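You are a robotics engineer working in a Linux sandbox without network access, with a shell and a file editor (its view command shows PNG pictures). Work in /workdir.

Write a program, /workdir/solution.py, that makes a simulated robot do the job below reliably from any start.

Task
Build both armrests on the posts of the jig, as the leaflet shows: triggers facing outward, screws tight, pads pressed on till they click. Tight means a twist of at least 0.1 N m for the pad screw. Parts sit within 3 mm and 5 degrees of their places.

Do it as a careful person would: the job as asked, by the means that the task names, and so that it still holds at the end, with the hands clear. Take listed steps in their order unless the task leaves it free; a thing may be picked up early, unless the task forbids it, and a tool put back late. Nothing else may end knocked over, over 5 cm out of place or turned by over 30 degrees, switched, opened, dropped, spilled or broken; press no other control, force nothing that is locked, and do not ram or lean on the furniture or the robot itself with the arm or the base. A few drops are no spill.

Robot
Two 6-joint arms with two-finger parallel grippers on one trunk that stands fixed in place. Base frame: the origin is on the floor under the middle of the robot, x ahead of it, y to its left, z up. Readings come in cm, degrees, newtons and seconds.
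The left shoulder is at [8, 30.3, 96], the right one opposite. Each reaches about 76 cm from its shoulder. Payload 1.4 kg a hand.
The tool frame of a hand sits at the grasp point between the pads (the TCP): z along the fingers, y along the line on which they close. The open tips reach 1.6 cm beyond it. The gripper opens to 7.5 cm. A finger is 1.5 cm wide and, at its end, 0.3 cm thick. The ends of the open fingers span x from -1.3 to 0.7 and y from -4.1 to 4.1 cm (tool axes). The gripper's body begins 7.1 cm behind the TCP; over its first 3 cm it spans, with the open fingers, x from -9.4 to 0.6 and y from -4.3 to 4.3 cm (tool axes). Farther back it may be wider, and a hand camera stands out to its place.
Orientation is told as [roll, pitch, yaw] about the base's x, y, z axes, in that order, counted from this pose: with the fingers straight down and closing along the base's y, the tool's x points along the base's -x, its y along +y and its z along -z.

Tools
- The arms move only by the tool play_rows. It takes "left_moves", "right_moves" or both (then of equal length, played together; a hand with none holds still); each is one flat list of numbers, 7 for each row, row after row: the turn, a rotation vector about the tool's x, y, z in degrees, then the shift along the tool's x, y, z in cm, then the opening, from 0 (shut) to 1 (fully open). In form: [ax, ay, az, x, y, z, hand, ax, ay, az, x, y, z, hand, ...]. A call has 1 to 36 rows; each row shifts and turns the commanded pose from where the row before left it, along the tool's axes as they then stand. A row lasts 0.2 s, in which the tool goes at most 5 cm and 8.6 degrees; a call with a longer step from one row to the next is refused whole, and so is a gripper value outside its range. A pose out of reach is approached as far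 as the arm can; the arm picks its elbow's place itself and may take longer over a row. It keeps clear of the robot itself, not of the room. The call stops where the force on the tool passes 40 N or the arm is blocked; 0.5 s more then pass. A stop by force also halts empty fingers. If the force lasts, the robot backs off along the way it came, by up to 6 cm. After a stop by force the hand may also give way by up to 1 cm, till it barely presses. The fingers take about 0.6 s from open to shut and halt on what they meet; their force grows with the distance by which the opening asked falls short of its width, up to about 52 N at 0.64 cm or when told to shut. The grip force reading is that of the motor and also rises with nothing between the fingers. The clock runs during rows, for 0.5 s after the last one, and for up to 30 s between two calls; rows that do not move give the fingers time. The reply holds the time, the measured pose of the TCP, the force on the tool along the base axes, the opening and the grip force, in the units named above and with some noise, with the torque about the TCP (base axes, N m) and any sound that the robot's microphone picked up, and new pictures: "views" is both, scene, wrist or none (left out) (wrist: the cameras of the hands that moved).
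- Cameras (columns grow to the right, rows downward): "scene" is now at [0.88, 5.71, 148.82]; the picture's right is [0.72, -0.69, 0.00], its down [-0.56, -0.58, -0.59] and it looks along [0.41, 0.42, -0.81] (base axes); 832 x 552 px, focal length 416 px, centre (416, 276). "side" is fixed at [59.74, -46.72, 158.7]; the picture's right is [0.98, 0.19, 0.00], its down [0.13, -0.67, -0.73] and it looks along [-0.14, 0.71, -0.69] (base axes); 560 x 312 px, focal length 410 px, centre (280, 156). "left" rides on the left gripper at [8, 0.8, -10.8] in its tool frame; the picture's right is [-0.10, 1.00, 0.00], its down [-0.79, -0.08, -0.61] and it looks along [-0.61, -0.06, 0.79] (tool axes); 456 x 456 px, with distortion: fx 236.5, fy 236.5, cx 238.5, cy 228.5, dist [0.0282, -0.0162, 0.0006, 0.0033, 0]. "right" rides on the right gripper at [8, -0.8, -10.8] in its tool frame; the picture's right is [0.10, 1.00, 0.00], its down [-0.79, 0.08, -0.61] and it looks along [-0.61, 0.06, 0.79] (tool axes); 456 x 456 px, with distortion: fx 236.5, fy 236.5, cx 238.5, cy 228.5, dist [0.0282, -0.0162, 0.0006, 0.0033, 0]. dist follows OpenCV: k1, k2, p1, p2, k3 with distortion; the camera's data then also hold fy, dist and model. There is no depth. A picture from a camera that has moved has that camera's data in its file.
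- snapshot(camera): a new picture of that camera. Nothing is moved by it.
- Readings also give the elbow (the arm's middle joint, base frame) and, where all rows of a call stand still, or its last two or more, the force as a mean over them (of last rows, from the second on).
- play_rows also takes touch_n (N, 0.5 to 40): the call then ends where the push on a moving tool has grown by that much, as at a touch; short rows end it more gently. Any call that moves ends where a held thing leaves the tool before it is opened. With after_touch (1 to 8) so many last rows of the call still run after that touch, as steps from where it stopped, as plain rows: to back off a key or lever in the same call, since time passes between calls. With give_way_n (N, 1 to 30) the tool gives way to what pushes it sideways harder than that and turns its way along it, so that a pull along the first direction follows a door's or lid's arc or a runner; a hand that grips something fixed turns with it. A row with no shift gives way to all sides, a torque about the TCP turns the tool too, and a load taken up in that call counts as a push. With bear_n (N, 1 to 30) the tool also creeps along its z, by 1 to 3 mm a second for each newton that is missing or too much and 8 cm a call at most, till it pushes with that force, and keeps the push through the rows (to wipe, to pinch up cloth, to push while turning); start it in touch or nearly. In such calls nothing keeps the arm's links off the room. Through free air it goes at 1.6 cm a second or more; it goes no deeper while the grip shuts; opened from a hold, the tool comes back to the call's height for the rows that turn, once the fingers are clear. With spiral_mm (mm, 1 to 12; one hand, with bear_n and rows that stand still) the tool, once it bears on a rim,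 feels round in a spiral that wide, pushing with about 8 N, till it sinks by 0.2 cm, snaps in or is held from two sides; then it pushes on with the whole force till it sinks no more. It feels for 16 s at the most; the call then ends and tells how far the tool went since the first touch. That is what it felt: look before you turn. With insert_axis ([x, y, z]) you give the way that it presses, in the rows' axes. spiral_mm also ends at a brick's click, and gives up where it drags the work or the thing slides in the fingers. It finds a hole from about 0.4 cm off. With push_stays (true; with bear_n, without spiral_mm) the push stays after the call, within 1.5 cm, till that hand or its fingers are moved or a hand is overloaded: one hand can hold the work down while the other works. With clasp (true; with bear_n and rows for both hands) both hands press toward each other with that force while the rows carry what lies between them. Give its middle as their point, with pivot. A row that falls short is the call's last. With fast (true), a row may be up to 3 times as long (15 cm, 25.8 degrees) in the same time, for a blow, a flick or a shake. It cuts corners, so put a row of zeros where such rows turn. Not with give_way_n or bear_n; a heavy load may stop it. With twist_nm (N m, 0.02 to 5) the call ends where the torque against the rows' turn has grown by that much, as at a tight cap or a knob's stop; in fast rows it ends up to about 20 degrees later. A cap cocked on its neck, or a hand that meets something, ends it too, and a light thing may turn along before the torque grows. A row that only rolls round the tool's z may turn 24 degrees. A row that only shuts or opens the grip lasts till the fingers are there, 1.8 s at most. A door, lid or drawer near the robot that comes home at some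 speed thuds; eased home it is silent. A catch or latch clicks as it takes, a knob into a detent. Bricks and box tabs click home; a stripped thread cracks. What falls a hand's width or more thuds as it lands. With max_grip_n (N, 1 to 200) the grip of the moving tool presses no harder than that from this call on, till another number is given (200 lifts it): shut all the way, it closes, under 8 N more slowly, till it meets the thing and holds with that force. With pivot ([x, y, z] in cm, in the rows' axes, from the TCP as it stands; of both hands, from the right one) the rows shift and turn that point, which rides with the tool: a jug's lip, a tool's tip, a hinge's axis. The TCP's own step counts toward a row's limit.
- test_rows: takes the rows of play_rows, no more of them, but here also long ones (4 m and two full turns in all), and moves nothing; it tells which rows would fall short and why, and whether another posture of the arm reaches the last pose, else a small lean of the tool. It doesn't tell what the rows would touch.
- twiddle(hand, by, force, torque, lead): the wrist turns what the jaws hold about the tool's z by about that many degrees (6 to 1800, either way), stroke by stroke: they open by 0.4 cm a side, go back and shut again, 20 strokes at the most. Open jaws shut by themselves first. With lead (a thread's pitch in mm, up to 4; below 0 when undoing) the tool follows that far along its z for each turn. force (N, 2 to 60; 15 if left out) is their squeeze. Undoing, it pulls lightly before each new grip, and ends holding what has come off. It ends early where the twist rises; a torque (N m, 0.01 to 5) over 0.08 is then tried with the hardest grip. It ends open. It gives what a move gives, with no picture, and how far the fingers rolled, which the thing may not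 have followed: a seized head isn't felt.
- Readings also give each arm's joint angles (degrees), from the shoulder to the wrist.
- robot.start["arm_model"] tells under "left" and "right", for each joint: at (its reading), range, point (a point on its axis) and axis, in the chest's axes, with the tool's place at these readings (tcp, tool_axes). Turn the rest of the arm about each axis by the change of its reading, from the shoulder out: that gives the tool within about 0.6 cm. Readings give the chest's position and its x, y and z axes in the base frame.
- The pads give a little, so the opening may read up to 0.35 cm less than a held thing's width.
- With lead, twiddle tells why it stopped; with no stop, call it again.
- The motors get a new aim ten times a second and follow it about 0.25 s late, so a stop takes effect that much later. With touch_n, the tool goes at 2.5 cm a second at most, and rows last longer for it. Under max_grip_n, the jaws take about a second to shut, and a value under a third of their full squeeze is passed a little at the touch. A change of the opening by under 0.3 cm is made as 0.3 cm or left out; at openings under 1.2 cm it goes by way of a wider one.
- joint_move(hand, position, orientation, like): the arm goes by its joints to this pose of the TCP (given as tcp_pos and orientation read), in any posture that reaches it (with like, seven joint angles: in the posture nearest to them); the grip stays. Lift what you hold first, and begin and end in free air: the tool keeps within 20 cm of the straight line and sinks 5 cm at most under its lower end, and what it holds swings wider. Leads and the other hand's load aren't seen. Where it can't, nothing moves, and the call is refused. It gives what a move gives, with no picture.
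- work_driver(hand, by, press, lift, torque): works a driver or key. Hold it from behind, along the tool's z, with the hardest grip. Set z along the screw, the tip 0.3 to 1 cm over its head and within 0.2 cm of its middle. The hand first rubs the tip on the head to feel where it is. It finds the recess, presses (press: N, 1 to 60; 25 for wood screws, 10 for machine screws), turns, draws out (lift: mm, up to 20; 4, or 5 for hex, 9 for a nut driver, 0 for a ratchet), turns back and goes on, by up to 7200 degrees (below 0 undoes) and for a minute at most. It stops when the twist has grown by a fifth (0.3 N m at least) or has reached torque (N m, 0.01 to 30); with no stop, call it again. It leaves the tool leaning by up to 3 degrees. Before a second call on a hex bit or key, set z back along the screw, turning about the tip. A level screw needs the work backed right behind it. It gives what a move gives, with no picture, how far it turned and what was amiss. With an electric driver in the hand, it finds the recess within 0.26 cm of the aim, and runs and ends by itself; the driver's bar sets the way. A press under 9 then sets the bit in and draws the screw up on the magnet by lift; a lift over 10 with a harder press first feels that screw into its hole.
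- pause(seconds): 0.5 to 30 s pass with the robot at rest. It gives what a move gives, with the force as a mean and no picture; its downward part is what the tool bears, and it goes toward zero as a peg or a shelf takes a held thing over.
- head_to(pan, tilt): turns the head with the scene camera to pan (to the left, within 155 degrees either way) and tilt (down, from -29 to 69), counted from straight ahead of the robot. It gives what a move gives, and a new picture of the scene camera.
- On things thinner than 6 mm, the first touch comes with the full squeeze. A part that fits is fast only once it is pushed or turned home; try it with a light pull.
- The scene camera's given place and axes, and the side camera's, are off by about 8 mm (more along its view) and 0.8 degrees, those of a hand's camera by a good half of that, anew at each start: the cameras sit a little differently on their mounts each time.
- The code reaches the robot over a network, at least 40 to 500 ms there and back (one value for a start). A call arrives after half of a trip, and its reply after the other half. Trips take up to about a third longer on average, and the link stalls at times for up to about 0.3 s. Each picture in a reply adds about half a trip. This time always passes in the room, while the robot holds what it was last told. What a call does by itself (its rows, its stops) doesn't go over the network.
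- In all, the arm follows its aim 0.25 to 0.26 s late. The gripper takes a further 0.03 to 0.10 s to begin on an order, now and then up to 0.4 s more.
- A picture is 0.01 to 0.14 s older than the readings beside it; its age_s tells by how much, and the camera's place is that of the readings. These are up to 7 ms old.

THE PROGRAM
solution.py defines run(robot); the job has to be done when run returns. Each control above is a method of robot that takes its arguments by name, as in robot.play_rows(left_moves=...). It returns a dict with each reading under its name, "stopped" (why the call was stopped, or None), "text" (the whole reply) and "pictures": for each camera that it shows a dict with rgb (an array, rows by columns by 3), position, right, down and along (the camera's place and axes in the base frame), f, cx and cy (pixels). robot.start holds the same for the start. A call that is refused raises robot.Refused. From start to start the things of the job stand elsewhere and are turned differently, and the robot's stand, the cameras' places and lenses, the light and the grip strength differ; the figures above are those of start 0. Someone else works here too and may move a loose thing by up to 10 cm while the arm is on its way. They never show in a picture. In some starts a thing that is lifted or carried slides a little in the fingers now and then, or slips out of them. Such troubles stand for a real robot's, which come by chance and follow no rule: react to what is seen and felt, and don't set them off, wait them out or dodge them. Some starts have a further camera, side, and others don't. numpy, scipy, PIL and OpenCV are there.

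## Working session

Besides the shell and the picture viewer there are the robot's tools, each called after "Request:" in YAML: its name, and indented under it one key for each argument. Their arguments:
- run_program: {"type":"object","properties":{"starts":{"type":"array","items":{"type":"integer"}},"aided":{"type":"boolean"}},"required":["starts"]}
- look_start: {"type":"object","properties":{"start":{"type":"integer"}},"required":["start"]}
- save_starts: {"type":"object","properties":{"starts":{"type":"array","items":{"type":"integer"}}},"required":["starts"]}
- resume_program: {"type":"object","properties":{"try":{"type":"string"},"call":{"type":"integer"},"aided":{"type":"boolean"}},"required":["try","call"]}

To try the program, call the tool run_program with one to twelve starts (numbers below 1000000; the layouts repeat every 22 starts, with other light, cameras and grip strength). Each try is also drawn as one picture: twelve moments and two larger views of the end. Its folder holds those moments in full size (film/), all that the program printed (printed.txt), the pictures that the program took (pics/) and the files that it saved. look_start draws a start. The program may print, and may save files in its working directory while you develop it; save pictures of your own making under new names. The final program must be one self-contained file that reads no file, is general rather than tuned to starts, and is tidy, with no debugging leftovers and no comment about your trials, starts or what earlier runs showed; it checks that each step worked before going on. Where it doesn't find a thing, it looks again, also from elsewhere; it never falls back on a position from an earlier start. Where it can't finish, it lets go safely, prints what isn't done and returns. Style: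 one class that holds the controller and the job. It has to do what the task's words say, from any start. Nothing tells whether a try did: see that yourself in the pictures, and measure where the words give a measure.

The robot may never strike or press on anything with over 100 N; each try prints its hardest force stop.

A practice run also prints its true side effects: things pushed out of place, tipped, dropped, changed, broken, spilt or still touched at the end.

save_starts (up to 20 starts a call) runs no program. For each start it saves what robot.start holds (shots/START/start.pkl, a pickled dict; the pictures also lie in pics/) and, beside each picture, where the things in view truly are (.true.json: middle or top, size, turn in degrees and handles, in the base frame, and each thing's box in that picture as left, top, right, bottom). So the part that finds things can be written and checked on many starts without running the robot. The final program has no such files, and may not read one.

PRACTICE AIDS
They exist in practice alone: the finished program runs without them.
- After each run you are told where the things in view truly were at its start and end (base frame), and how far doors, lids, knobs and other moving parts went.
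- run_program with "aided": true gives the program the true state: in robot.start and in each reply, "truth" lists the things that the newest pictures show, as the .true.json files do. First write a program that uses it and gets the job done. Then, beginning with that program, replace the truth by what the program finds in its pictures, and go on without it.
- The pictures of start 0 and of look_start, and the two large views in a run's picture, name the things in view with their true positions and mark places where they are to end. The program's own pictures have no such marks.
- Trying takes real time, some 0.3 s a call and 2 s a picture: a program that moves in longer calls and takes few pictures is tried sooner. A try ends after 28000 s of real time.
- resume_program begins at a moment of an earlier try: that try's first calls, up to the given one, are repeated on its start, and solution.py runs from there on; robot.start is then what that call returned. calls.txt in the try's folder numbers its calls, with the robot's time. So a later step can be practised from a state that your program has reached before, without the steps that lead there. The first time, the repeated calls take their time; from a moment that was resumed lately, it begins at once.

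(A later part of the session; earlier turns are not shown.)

View /workdir/v/a.png

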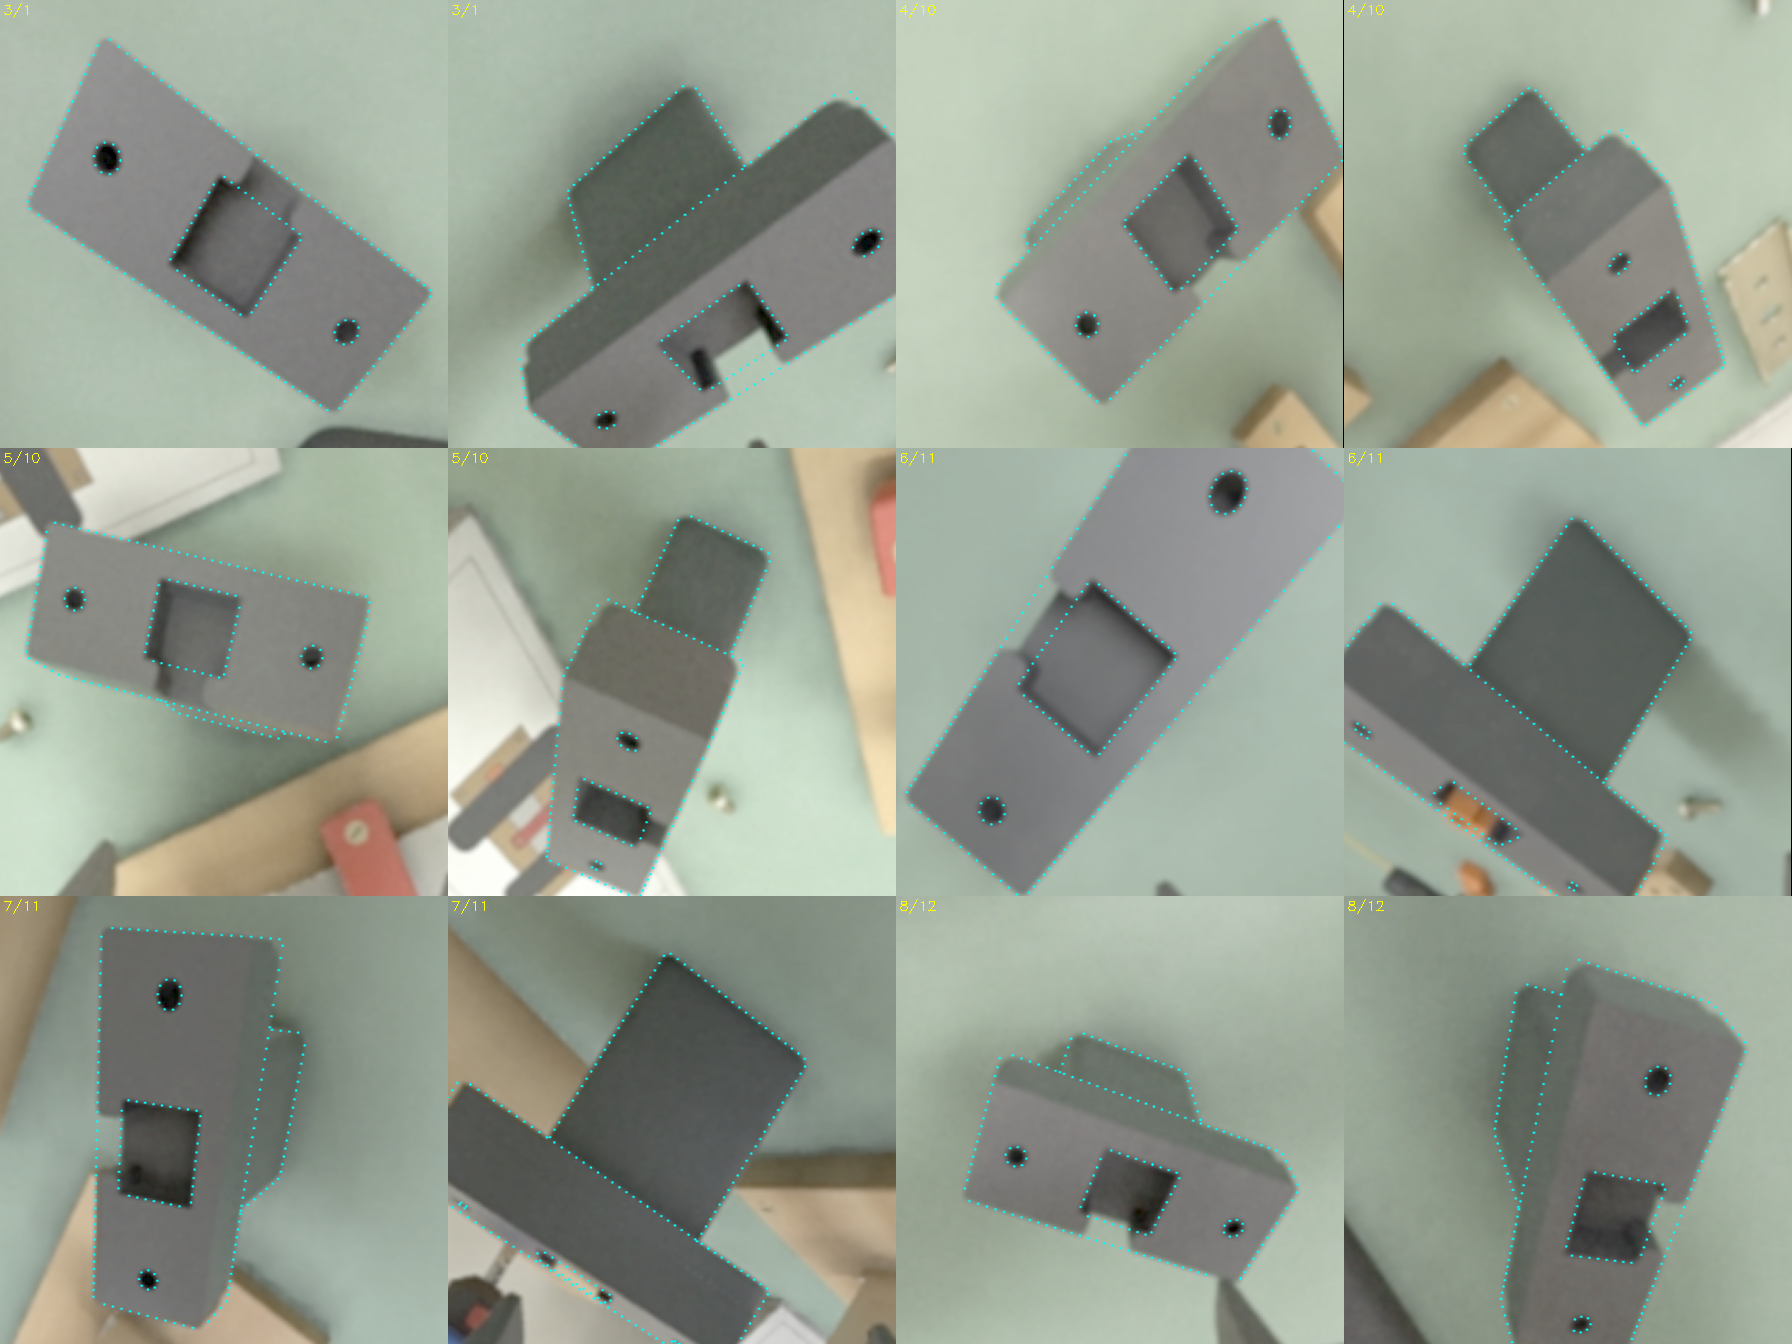

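```bash
cd /workdir; cat > t20.py <<'E'
from t18 import *
OUT=pickle.load(open('jigviews.pkl','rb'));G=[]
for n in list(RUNS)[::2]:
    R=calibrated(n)
    for o in [o for o in OUT[n]['views'] if o['share']>.8][::2]:
        v=R.view(o['i'],o['hand']);v.rgb=v.rgb.astype(np.uint8);j=body('jig',world(v.camera)@o['seen'],sigma=[1,1,1,2,2,2]);G.append(([(v,j)],[j]))
def make(p):
    b0,bx,by,cx,cy,c0,c1,sx0,sx1,sy,s0,s1,wx,w1,px,py0,py1,pz,tx,ty,tz,hx,hy,h0,h1,sh=p
    posts=[]
    for s in (1,-1):
        top=prism(-tx,tx,7-ty,7+ty,tz,tz)*[1,s,1]
        posts+=[piece(prism(-px,px,py0,py1,w1,pz)*[1,s,1],top),piece(top)]+[piece(disc(0,z,(py1+.01)*s,.22)[:,[0,2,1]]) for z in np.linspace(h0,h1,5)]
    return (slab(-bx,bx,-by,by,b0,1.2)+slab(-cx,cx,-cy,cy,c0,c1)+slab(sx0,sx1,-sy,sy,s0,s1)+[piece(prism(-wx,wx,-py1,py1,1.2,w1)),piece(prism(-5.7,-4.4,-2.3,2.3,1.2,1.2))]
      +[piece(disc(x,y,1.2,.39)) for x in (-hx,hx) for y in (-hy,hy)]+[piece(disc(x,0,c1,.39)) for x in (-3.1,3.1)]+[piece(disc((sx0+sx1)/2,y*sh,s1,.28)) for y in (-3,-1,1,3)]+posts)
p=[-.2,6,12.5,4,1.2,1.7,2.42,-14,-11,8,-.2,1.3,2.22,1.67,1.8,6.1,7.9,8.8,1.62,.72,9.25,4.8,11.3,3.72,8.14,1.8]
sp=np.full(len(p),.2);sp[2]=1e-4
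p=shape_fit('jig',make,p,sp,G,5)
print(dict(zip('b0,bx,by,cx,cy,c0,c1,sx0,sx1,sy,s0,s1,wx,w1,px,py0,py1,pz,tx,ty,tz,hx,hy,h0,h1,sh'.split(','),p.round(2).tolist())))
tile([overlay(G[k][0][0][0],G[k][1],box=(60,0,420,260),sc=2.5) for k in (1,2,12,23)],2)
E
time python3 t20.py | tail -1
```

```text
{'b0': -0.06, 'bx': 6.0, 'by': 12.5, 'cx': 4.0, 'cy': 1.17, 'c0': 2.05, 'c1': 2.49, 'sx0': -14.03, 'sx1': -11.02, 'sy': 8.01, 's0': -0.18, 's1': 1.37, 'wx': 2.15, 'w1': 1.81, 'px': 1.81, 'py0': 6.11, 'py1': 7.91, 'pz': 8.88, 'tx': 1.61, 'ty': 0.71, 'tz': 9.33, 'hx': 4.8, 'hy': 11.35, 'h0': 3.77, 'h1': 8.2, 'sh': 1.8}
real	0m14.033s
user	0m13.758s
sys	0m0.243s
```

View /workdir/v/a.png

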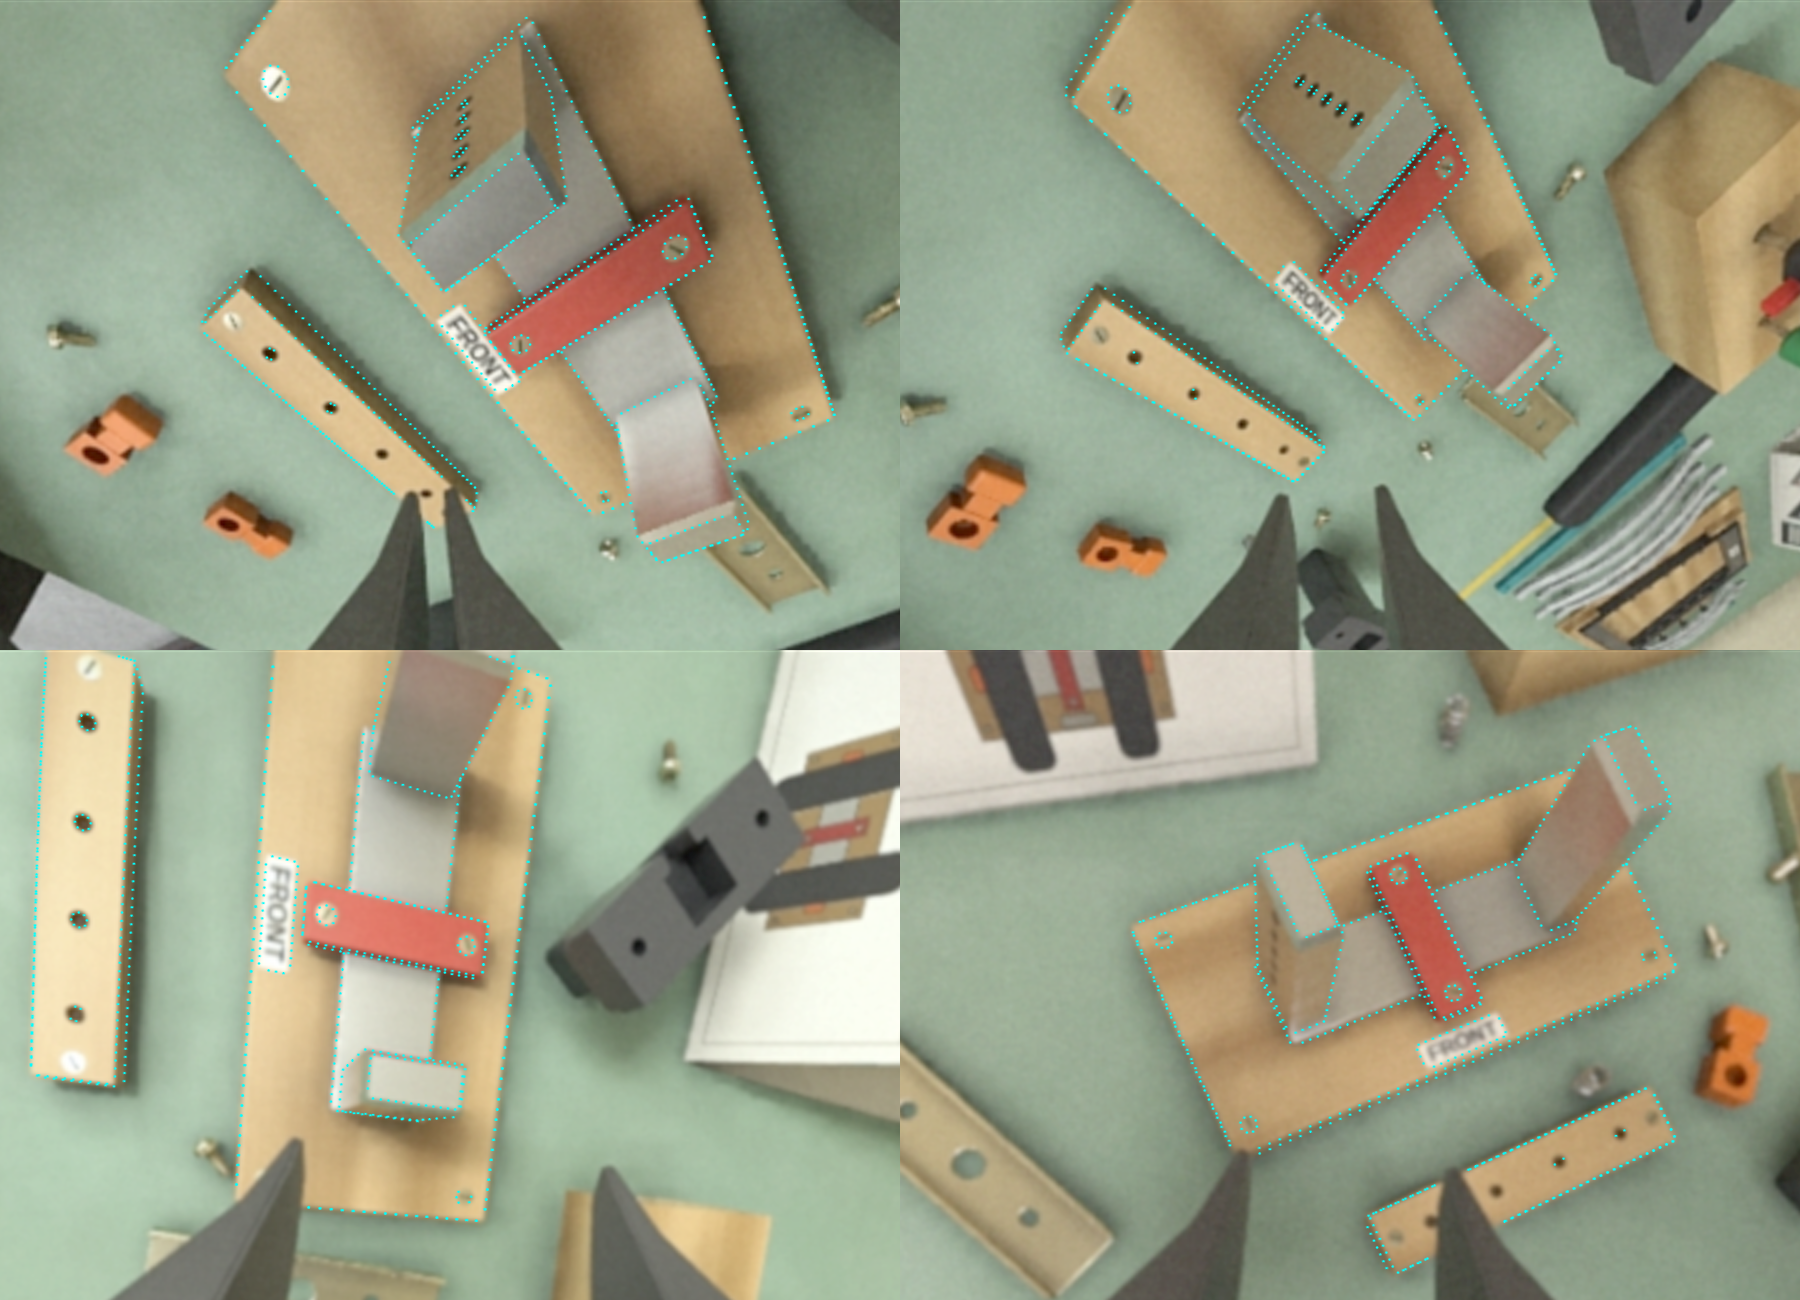

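```bash
cd /workdir; python3 - <<'E'
s=open('t20.py').read()
s=s.replace("h0,h1,sh=p","h0,h1,sh,b1,dz,lz,lx0,lx1,ly,cd=p").replace("slab(-bx,bx,-by,by,b0,1.2)","slab(-bx,bx,-by,by,b0,b1)").replace("py1,1.2,w1","py1,1.5,w1").replace("prism(-5.7,-4.4,-2.3,2.3,1.2,1.2)","prism(lx0,lx1,-ly,ly,lz,lz)").replace("disc(x,y,1.2,.39)","disc(x,y,dz,.39)").replace("(-3.1,3.1)","(-cd,cd)")
s=s.replace("p=[-.2,6,12.5,4,1.2,1.7,2.42,-14,-11,8,-.2,1.3,2.22,1.67,1.8,6.1,7.9,8.8,1.62,.72,9.25,4.8,11.3,3.72,8.14,1.8]","p=[.05,6,12.5,4,1.17,2.1,2.66,-14,-11,8,0,1.52,2.15,2,1.8,6.1,7.9,9.05,1.61,.71,9.5,4.8,11.35,3.95,8.37,1.8,1.42,1.5,1.5,-5.7,-4.4,2.3,3.1]")
s=s.replace("sp[2]=1e-4","sp[[2,20]]=1e-4").replace("G,5)","G,10)").replace("h0,h1,sh'","h0,h1,sh,b1,dz,lz,lx0,lx1,ly,cd'").replace("@o['seen'],","@o['seen']@shift(z=-.25),")
open('t20.py','w').write(s)
E
python3 t20.py | tail -4 | cut -c1-600
```

```text
jig 9 share 0.935 rms 0.257 [  0.1    6.    12.5    4.     1.17   2.22   2.65 -14.03 -11.02   8.01  -0.     1.55   2.15   1.96   1.8    6.11   7.91   9.04   1.61   0.71   9.5    4.8   11.32   3.96
   8.38   1.8    1.33   1.46   1.49  -5.73  -4.46   2.27   3.1 ]
   sd [0.   0.   0.   0.   0.   0.01 0.   0.   0.   0.   0.01 0.   0.   0.   0.   0.   0.   0.01 0.   0.   0.   0.   0.   0.02 0.01 0.   0.   0.01 0.01 0.   0.   0.   0.01]
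{'b0': 0.1, 'bx': 6.0, 'by': 12.5, 'cx': 4.0, 'cy': 1.17, 'c0': 2.22, 'c1': 2.65, 'sx0': -14.03, 'sx1': -11.02, 'sy': 8.01, 's0': -0.0, 's1': 1.55, 'wx': 2.15, 'w1': 1.96, 'px': 1.8, 'py0': 6.11, 'py1': 7.91, 'pz': 9.04, 'tx': 1.61, 'ty': 0.71, 'tz': 9.5, 'hx': 4.8, 'hy': 11.32, 'h0': 3.96, 'h1': 8.38, 'sh': 1.8, 'b1': 1.33, 'dz': 1.46, 'lz': 1.49, 'lx0': -5.73, 'lx1': -4.46, 'ly': 2.27, 'cd': 3.1}
```

```bash
cd /workdir; python3 - <<'E'
s=open('src/b2_models.py').read()
a=s.index("def post_pieces");b=s.index("def finger_pieces")
s=s[:a]+'''def post_pieces(side):
    top = prism(-1.61, 1.61, 6.29, 7.71, 9.5, 9.5) * [1, side, 1]
    holes = [piece(disc(0, z, 7.92 * side, 0.22)[:, [0, 2, 1]]) for z in np.linspace(3.96, 8.38, 5)]
    return [piece(prism(-1.8, 1.8, 6.1, 7.91, 1.96, 9.04) * [1, side, 1], top), piece(top)] + holes


'''+s[b:]
a=s.index("    'jig': (slab");b=s.index("    'spring'")
s=s[:a]+'''    'jig': (slab(-6, 6, -12.5, 12.5, 0.1, 1.35) + slab(-4, 4, -1.17, 1.17, 2.2, 2.65) + slab(-14.03, -11.02, -8, 8, 0, 1.55)
            + [piece(prism(-2.15, 2.15, -7.9, 7.9, 1.5, 1.96)), piece(prism(-5.73, -4.46, -2.27, 2.27, 1.5, 1.5))]
            + [piece(disc(x, y, 1.47, 0.39)) for x in (-4.8, 4.8) for y in (-11.32, 11.32)]
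            + [piece(disc(x, 0, 2.65, 0.39)) for x in (-3.1, 3.1)]
            + [piece(disc(-12.52, y, 1.55, 0.28)) for y in (-5.4, -1.8, 1.8, 5.4)] + post_pieces(1) + post_pieces(-1)),
    'column': [piece(prism(-1.5, 1.5, -2.39, 2.39, 0, 6, 0.2)), piece(prism(-1.89, 1.89, -4.79, 4.79, 6, 8.4)),
               piece(prism(-1.13, 1.13, -1.22, 1.22, 8.4, 8.4)), piece(disc(0, 3.6, 8.4, 0.31)), piece(disc(0, -3.6, 8.4, 0.31))],
    'trigger': slab(-2.43, -0.28, -1.19, 1.19, 0, 1.45) + [
        piece(prism(-0.28, 0.92, -0.68, 0.68, 0, 1.45)), piece(prism(0.92, 2.43, -1.18, 1.18, 0, 1.45, 0.25, 0.25)),
        piece(disc(-1.35, 0, 1.45, 0.65))],
'''+s[b:]
open('src/b2_models.py','w').write(s)
s=open('src/b1_shapes.py').read()
s=s.replace("""[(-6, 6, -12.5, 12.5, 0, 1.2), (-4, 4, -1.2, 1.2, 0, 2.5), (-2.2, 2.2, -7.9, 7.9, 0, 1.7),
            (-1.8, 1.8, 6.1, 7.9, 0, 9.2), (-1.8, 1.8, -7.9, -6.1, 0, 9.2), (-14, -11, -8, 8, 0, 1.3)]""","""[(-6, 6, -12.5, 12.5, 0, 1.5), (-4, 4, -1.2, 1.2, 0, 2.7), (-2.2, 2.2, -7.9, 7.9, 0, 2),
            (-1.8, 1.8, 6.1, 7.9, 0, 9.5), (-1.8, 1.8, -7.9, -6.1, 0, 9.5), (-14, -11, -8, 8, 0, 1.55)]""")
open('src/b1_shapes.py','w').write(s)
E
sed -i 's/TABLE + 2.3/TABLE + 2.5/' src/d_look.py; python3 t9.py > /dev/null; sed -i 's/BASE=np.array(\[0,0,-.3,0,-.9,0\])/BASE=np.array([0,0,-.25,0,-.65,0])/' t15.py; python3 t15.py | tail -4
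python3 t18.py; python3 t19.py; python3 - <<'E'
import numpy as np
np.set_printoptions(precision=2,suppress=True,linewidth=200)
E=np.vstack([np.load('/workdir/trigger_err.npy'),np.load('/workdir/column_err.npy')])
for n in np.unique(E[:,0]):
    e=E[(E[:,0]==n)&(E[:,-1]>.7)];print(int(n),e[:,3:7].mean(0),e[:,3:7].std(0),end=' | ')
E
```

```text
[-0.03  0.27  0.04  0.56 -0.01 -0.34  0.    0.    0.14 -0.05  0.27 -0.    0.    0.   -0.   -0.02 -0.   -0.   -0.02]
[1.56 0.28 0.43 2.73 1.59 2.19 0.09 0.13 0.28 0.44 0.29 0.   0.01 0.03 0.02 0.03 0.09 0.03 0.03]
[0.32 0.26 0.29 0.27 0.12 0.2  0.2  0.17 0.15 0.13 0.17 0.05 0.04 0.03 0.04 0.06 0.1  0.1  0.04]
[0.06 0.08 0.06 0.13 0.12 0.11]
38 38
trigger 0 share 0.718 rms 0.46 [-0.25  1.15  1.5   0.98  0.67  1.48  2.44  1.17  1.49 -1.34  0.65]
trigger 4 share 0.878 rms 0.32 [-0.29  1.2   1.42  0.92  0.69  1.45  2.43  1.18  1.44 -1.35  0.65]
   sd [0.   0.   0.   0.   0.   0.01 0.01 0.   0.01 0.   0.  ]
err mean [0.18 0.17 0.03 0.1  0.88] sd [0.33 0.21 0.06 0.51 0.12] low shares [0.45 0.47 0.67 0.83 0.83 0.83 0.85 0.85]
38 38
column 0 share 0.848 rms 0.33 [-1.51  1.51  2.39  6.    1.88  4.77 -1.12  1.14  1.22  3.59  0.31]
column 4 share 0.893 rms 0.261 [-1.49  1.48  2.37  6.    1.88  4.76 -1.12  1.14  1.22  3.58  0.31]
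   sd [0. 0. 0. 0. 0. 0. 0. 0. 0. 0. 0.]
err mean [0.21 0.21 0.06 0.14 0.89] sd [0.39 0.17 0.05 0.35 0.06] low shares [0.67 0.68 0.84 0.84 0.86 0.87 0.87 0.87]
0 [-1.09  0.27  0.06  0.42] [0. 0. 0. 0.] | 1 [0.41 0.24 0.1  0.01] [0.05 0.1  0.04 0.24] | 2 [ 0.32  0.13  0.04 -0.07] [0.05 0.07 0.02 0.25] | 4 [0.27 0.2  0.02 0.08] [0.07 0.15 0.02 0.32] | 5 [0.28 0.21 0.04 0.04] [0.08 0.11 0.01 0.23] | 6 [0.25 0.24 0.07 0.1 ] [0.08 0.18 0.02 0.43] | 7 [ 0.29  0.2   0.06 -0.2 ] [0.06 0.11 0.05 0.2 ] | 8 [0.22 0.25 0.02 0.15] [0.05 0.07 0.05 0.45] | 10 [0.3  0.31 0.08 0.44] [0.13 0.1  0.05 0.08] | 11 [0.36 0.16 0.01 0.05] [0.04 0.07 0.03 0.3 ] | 12 [0.34 0.17 0.08 0.01] [0.05 0.12 0.08 0.4 ] | 13 [0.33 0.21 0.04 0.07] [0.11 0.09 0.06 0.13] | 14 [0.29 0.19 0.04 0.41] [0.06 0.13 0.03 0.3 ] | 15 [ 0.31  0.16  0.05 -0.03] [0.07 0.08 0.03 0.11] | 16 [ 0.31  0.12  0.02 -0.05] [0.15 0.1  0.03 0.26] | 18 [-1.09  0.1   0.14  0.49] [0.02 0.05 0.01 0.23] | 19 [ 0.25  0.33  0.04 -0.06] [0.08 0.09 0.11 0.27] | 20 [ 0.36  0.25 -0.01  0.19] [0.09 0.05 0.08 0.26] | 21 [ 0.28  0.11  0.04 -0.17] [0.1  0.13 0.01 0.49] | 
```

```bash
cd /workdir; sed -i 's/flat(47.4,37.4,45)/flat(48.5,37.2,45)/; s/flat(56 if J\[0,3\]<58 else 61,-2.8+5/flat(55.7 if J[0,3]<58 else 60.7,-3+5/' shape.py; cat > t21.py <<'E'
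from t18 import *
G,info=groups('plate',slide=4)
def make(p):
    x,y,h,t,r0,r1,hy=p
    return [piece(prism(-x,x,-y,y,0,t)),piece(prism(-x,t-x,-y,y,0,h)),piece(prism(x-t,x,-y,y,0,h)),piece(disc(0,0,t,r0)),piece(disc(0,hy,t,r1)),piece(disc(0,-hy,t,r1))]
ok=[k for k in range(len(G)) if info[k][2][:,1].min()>.3];print(len(G),len(ok))
shape_fit('plate',make,[2,7,1.1,.15,.6,.35,3.6],.3,[G[k] for k in ok],5)
report(G,info,'plate');show(G,info,90,2.6,4,range(3,9),.9)
E
python3 t21.py
```

```text
38 38
plate 0 share 0.836 rms 0.414 [1.98 7.02 1.08 0.17 0.65 0.38 3.61]
plate 4 share 0.944 rms 0.3 [1.97 7.01 1.07 0.21 0.72 0.41 3.62]
   sd [0.   0.01 0.   0.   0.   0.   0.  ]
err mean [ 0.06 -0.    0.02  0.06  0.94] sd [0.12 0.16 0.06 0.27 0.04] low shares [0.84 0.84 0.85 0.88 0.89 0.9  0.91 0.91]
```

View /workdir/v/a.png

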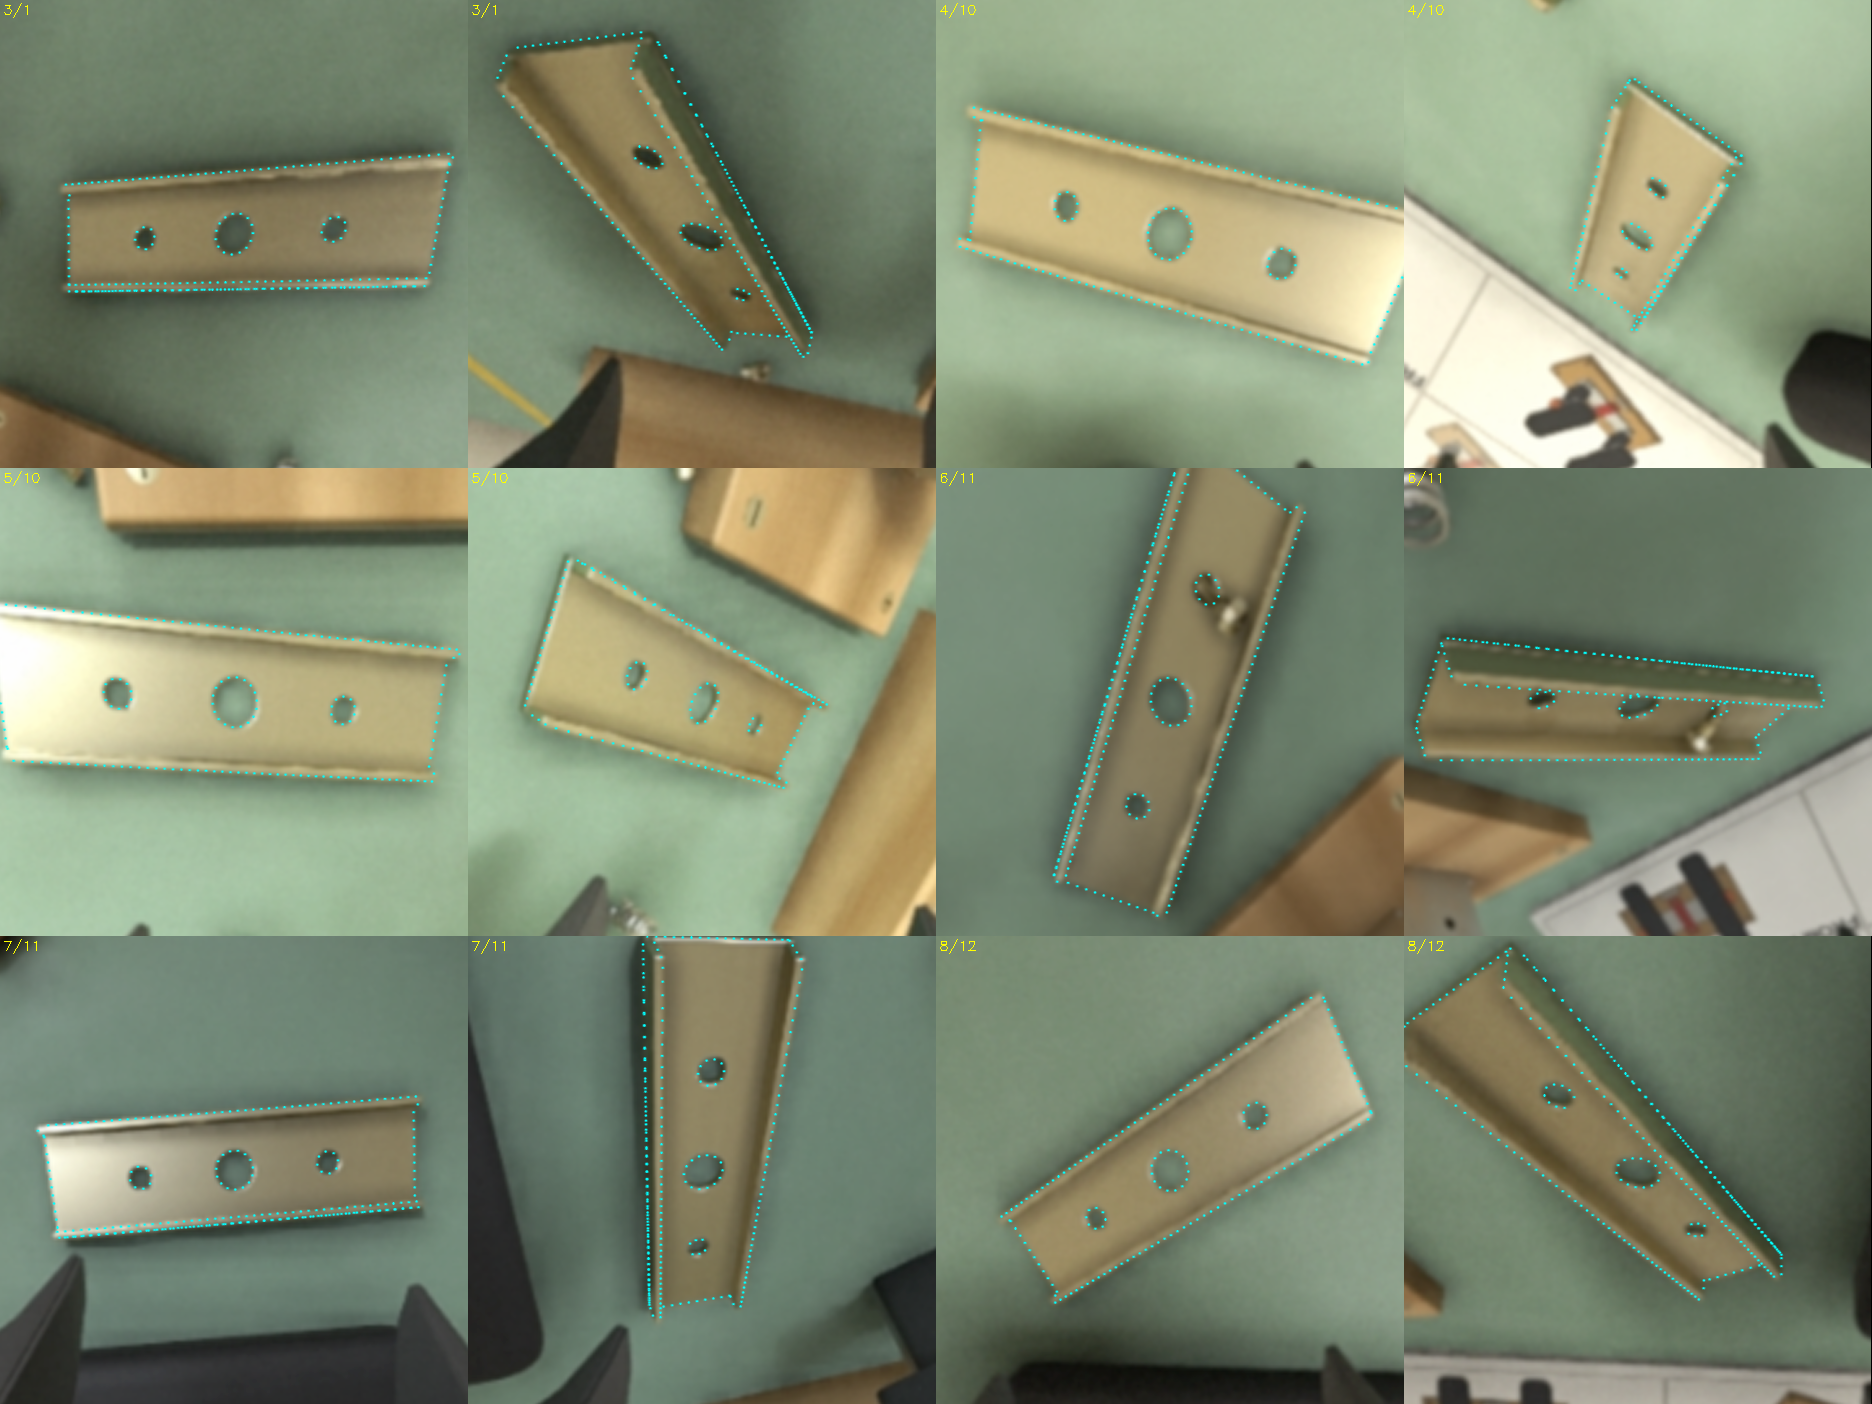

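```bash
cd /workdir; cat > t22.py <<'E'
from t18 import *
G,info=groups('pad',slide=4)
def make(p): return [piece(prism(-p[0],p[0],-p[1],p[1],p[5],p[2],p[3],p[4]))]
ok=[k for k in range(len(G)) if info[k][2][:,1].min()>.3];print(len(G),len(ok))
shape_fit('pad',make,[2.8,10,2.8,1.5,.8,0],.3,[G[k] for k in ok],6)
report(G,info,'pad');show(G,info,110,2.1,4,range(3,9),.45)
E
python3 t22.py; cp v/a.png v/b.png; python3 t17.py screw 20 6 8 1 5 11 14 7
```

```text
38 35
pad 0 share 0.758 rms 0.453 [ 2.79  9.97  2.75  1.72  0.75 -0.26]
pad 5 share 0.985 rms 0.21 [ 2.78  9.98  2.69  1.82  0.62 -0.25]
   sd [0.   0.01 0.04 0.01 0.02 0.04]
err mean [-0.02  0.01 -0.02 -0.06  0.97] sd [0.13 0.23 0.08 0.31 0.07] low shares [0.59 0.88 0.88 0.88 0.89 0.93 0.95 0.96]
```

View /workdir/v/b.png

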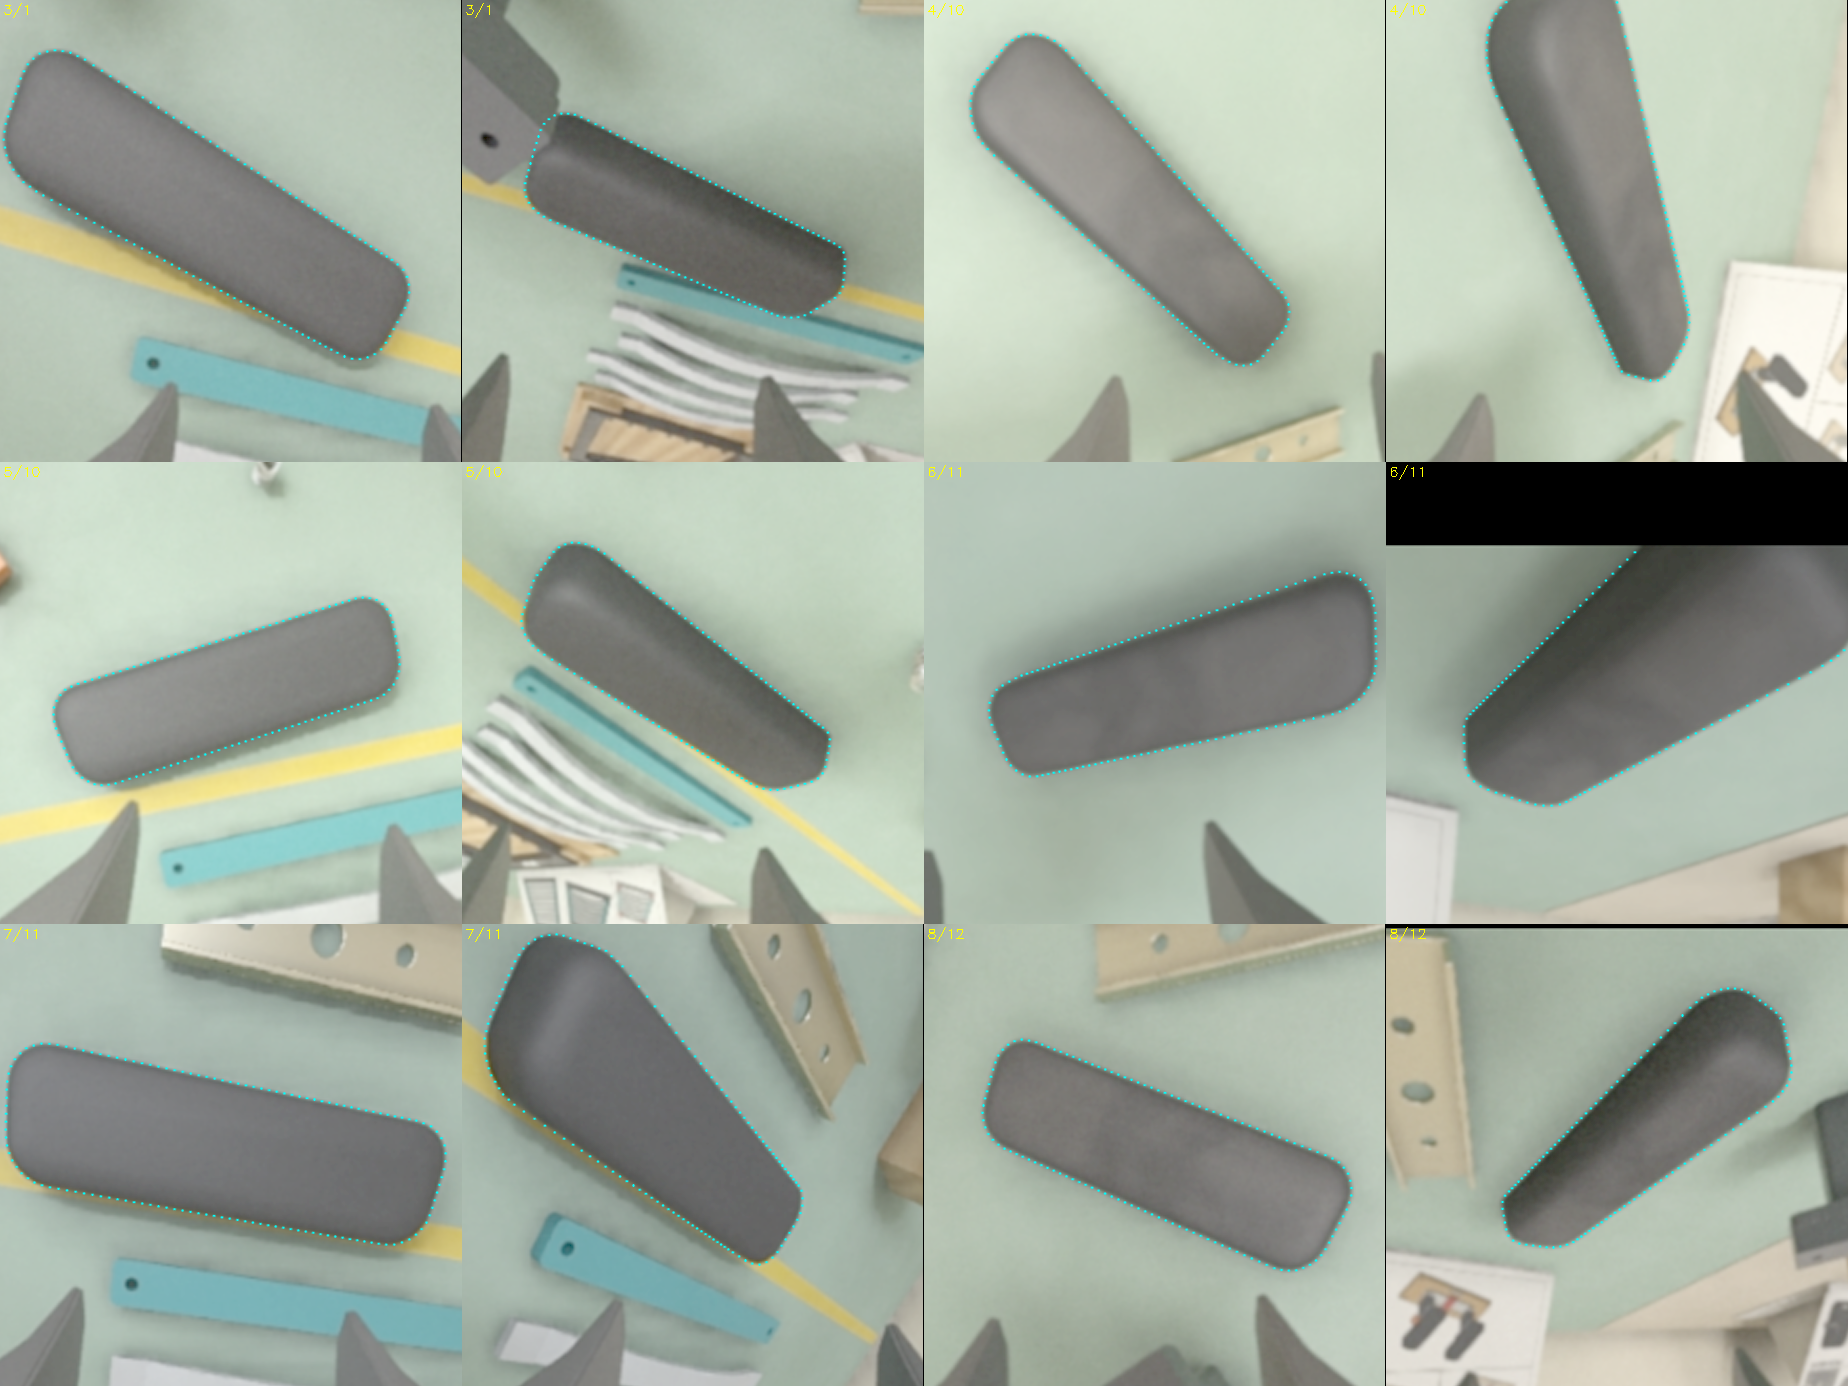

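View /workdir/v/a.png

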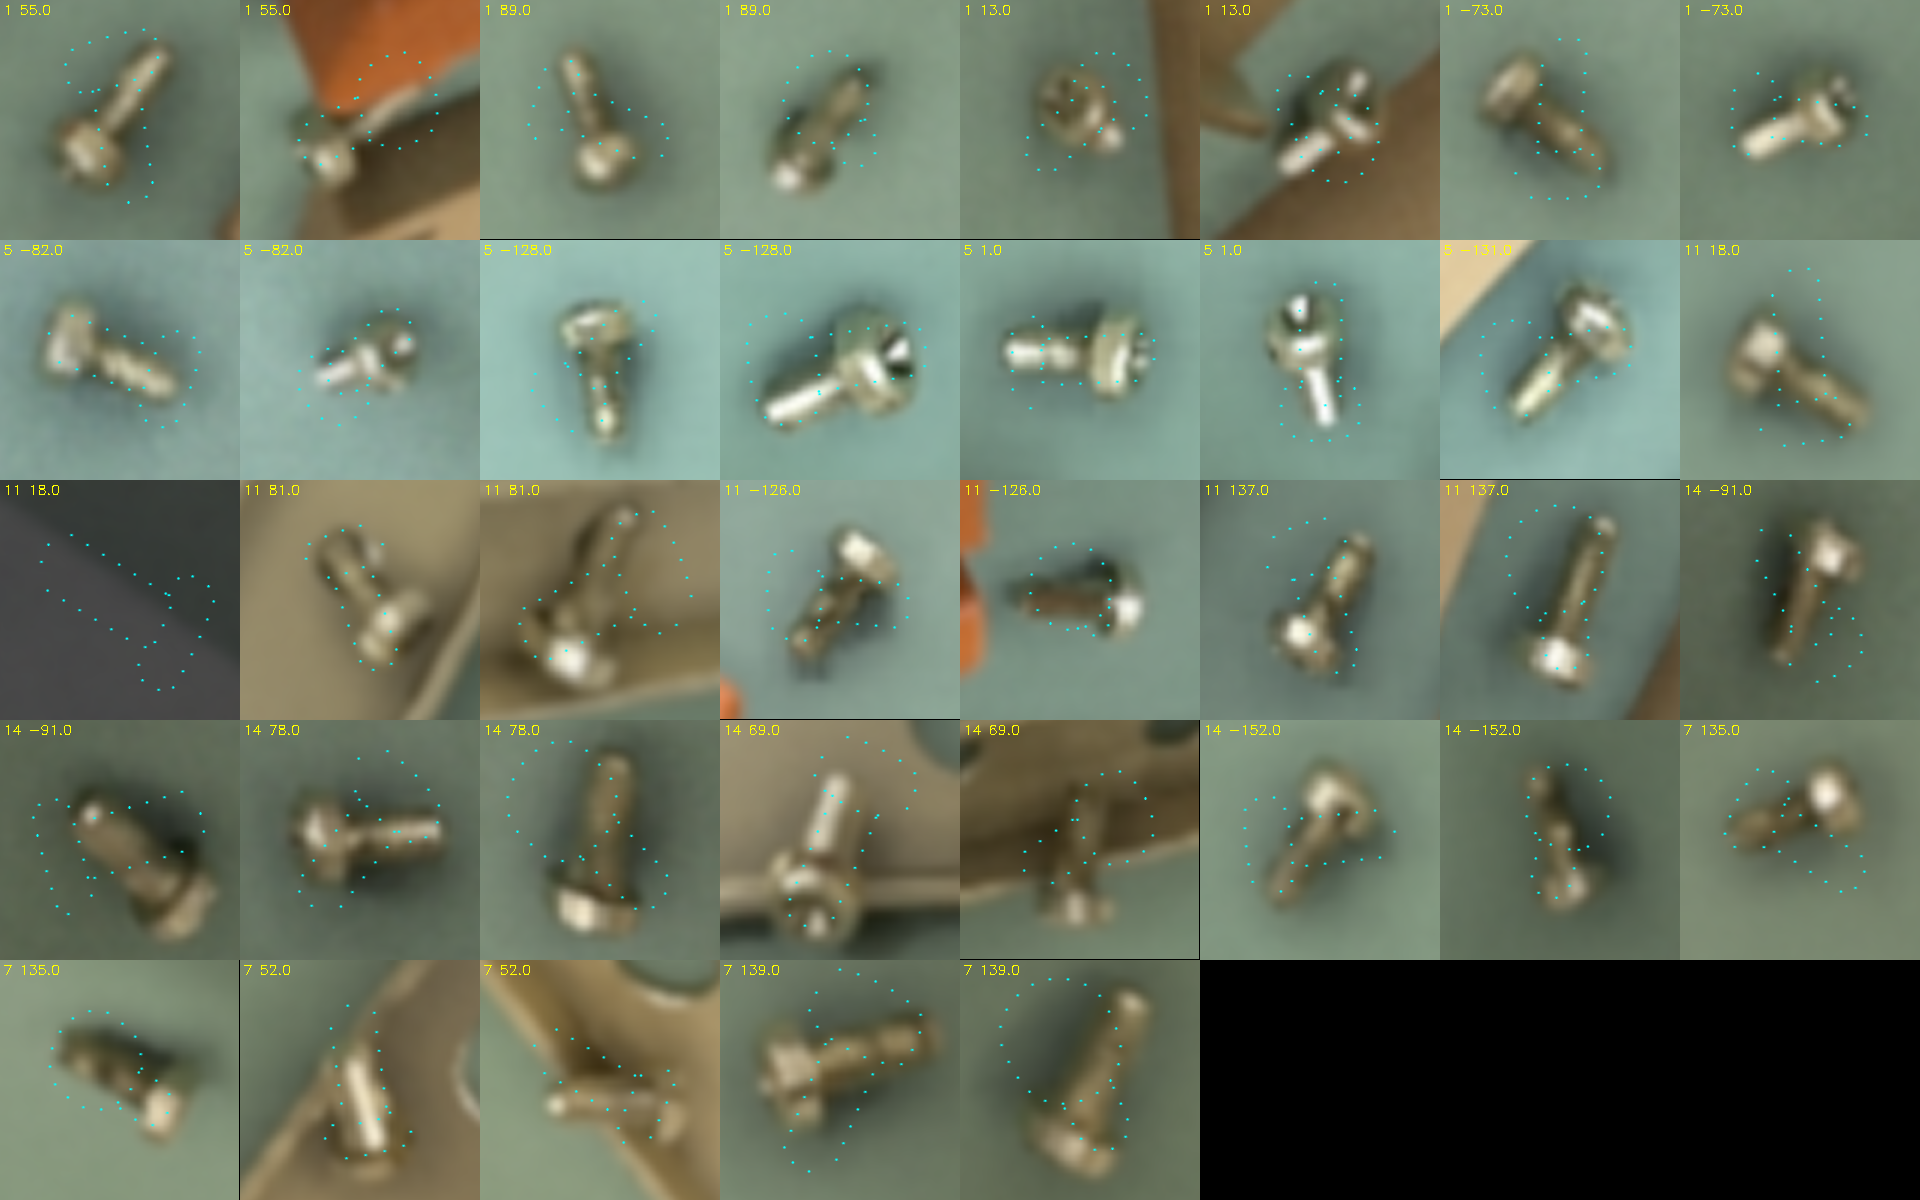

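```bash
cd /workdir; cat > t23.py <<'E'
from t18 import *
ims=[];lab=[]
def tint(rgb): 
    return (rgb[...,0]-rgb[...,1])/(rgb[...,0]+rgb[...,1]+25)
for kind,st in (('spring',[1,5,11,14]),('screw',[1,5])):
  for n,R,t,V in closeups(kind,st):
    b=body(kind,truth_pose(t))
    for v in V[:2 if kind=='spring' else 1]:
        box=around(v,t['centre'],20);a=overlay(v,[b] if kind=='spring' else [],box=box,sc=5,gam=.9)
        w=Record(**vars(v));T=tint(v.rgb);x,y=map(int,box[:2]);m=np.median(T[max(y,0):y+40,x:x+40]);w.rgb=np.repeat(np.clip(60+(T-m)*1500,0,255)[...,None],3,2)
        ims.append(np.vstack([a,overlay(w,[],box=box,sc=5,gam=1)]));lab.append(n)
tile(ims,8,labels=lab)
E
python3 t23.py
```

```text
(no output)
```

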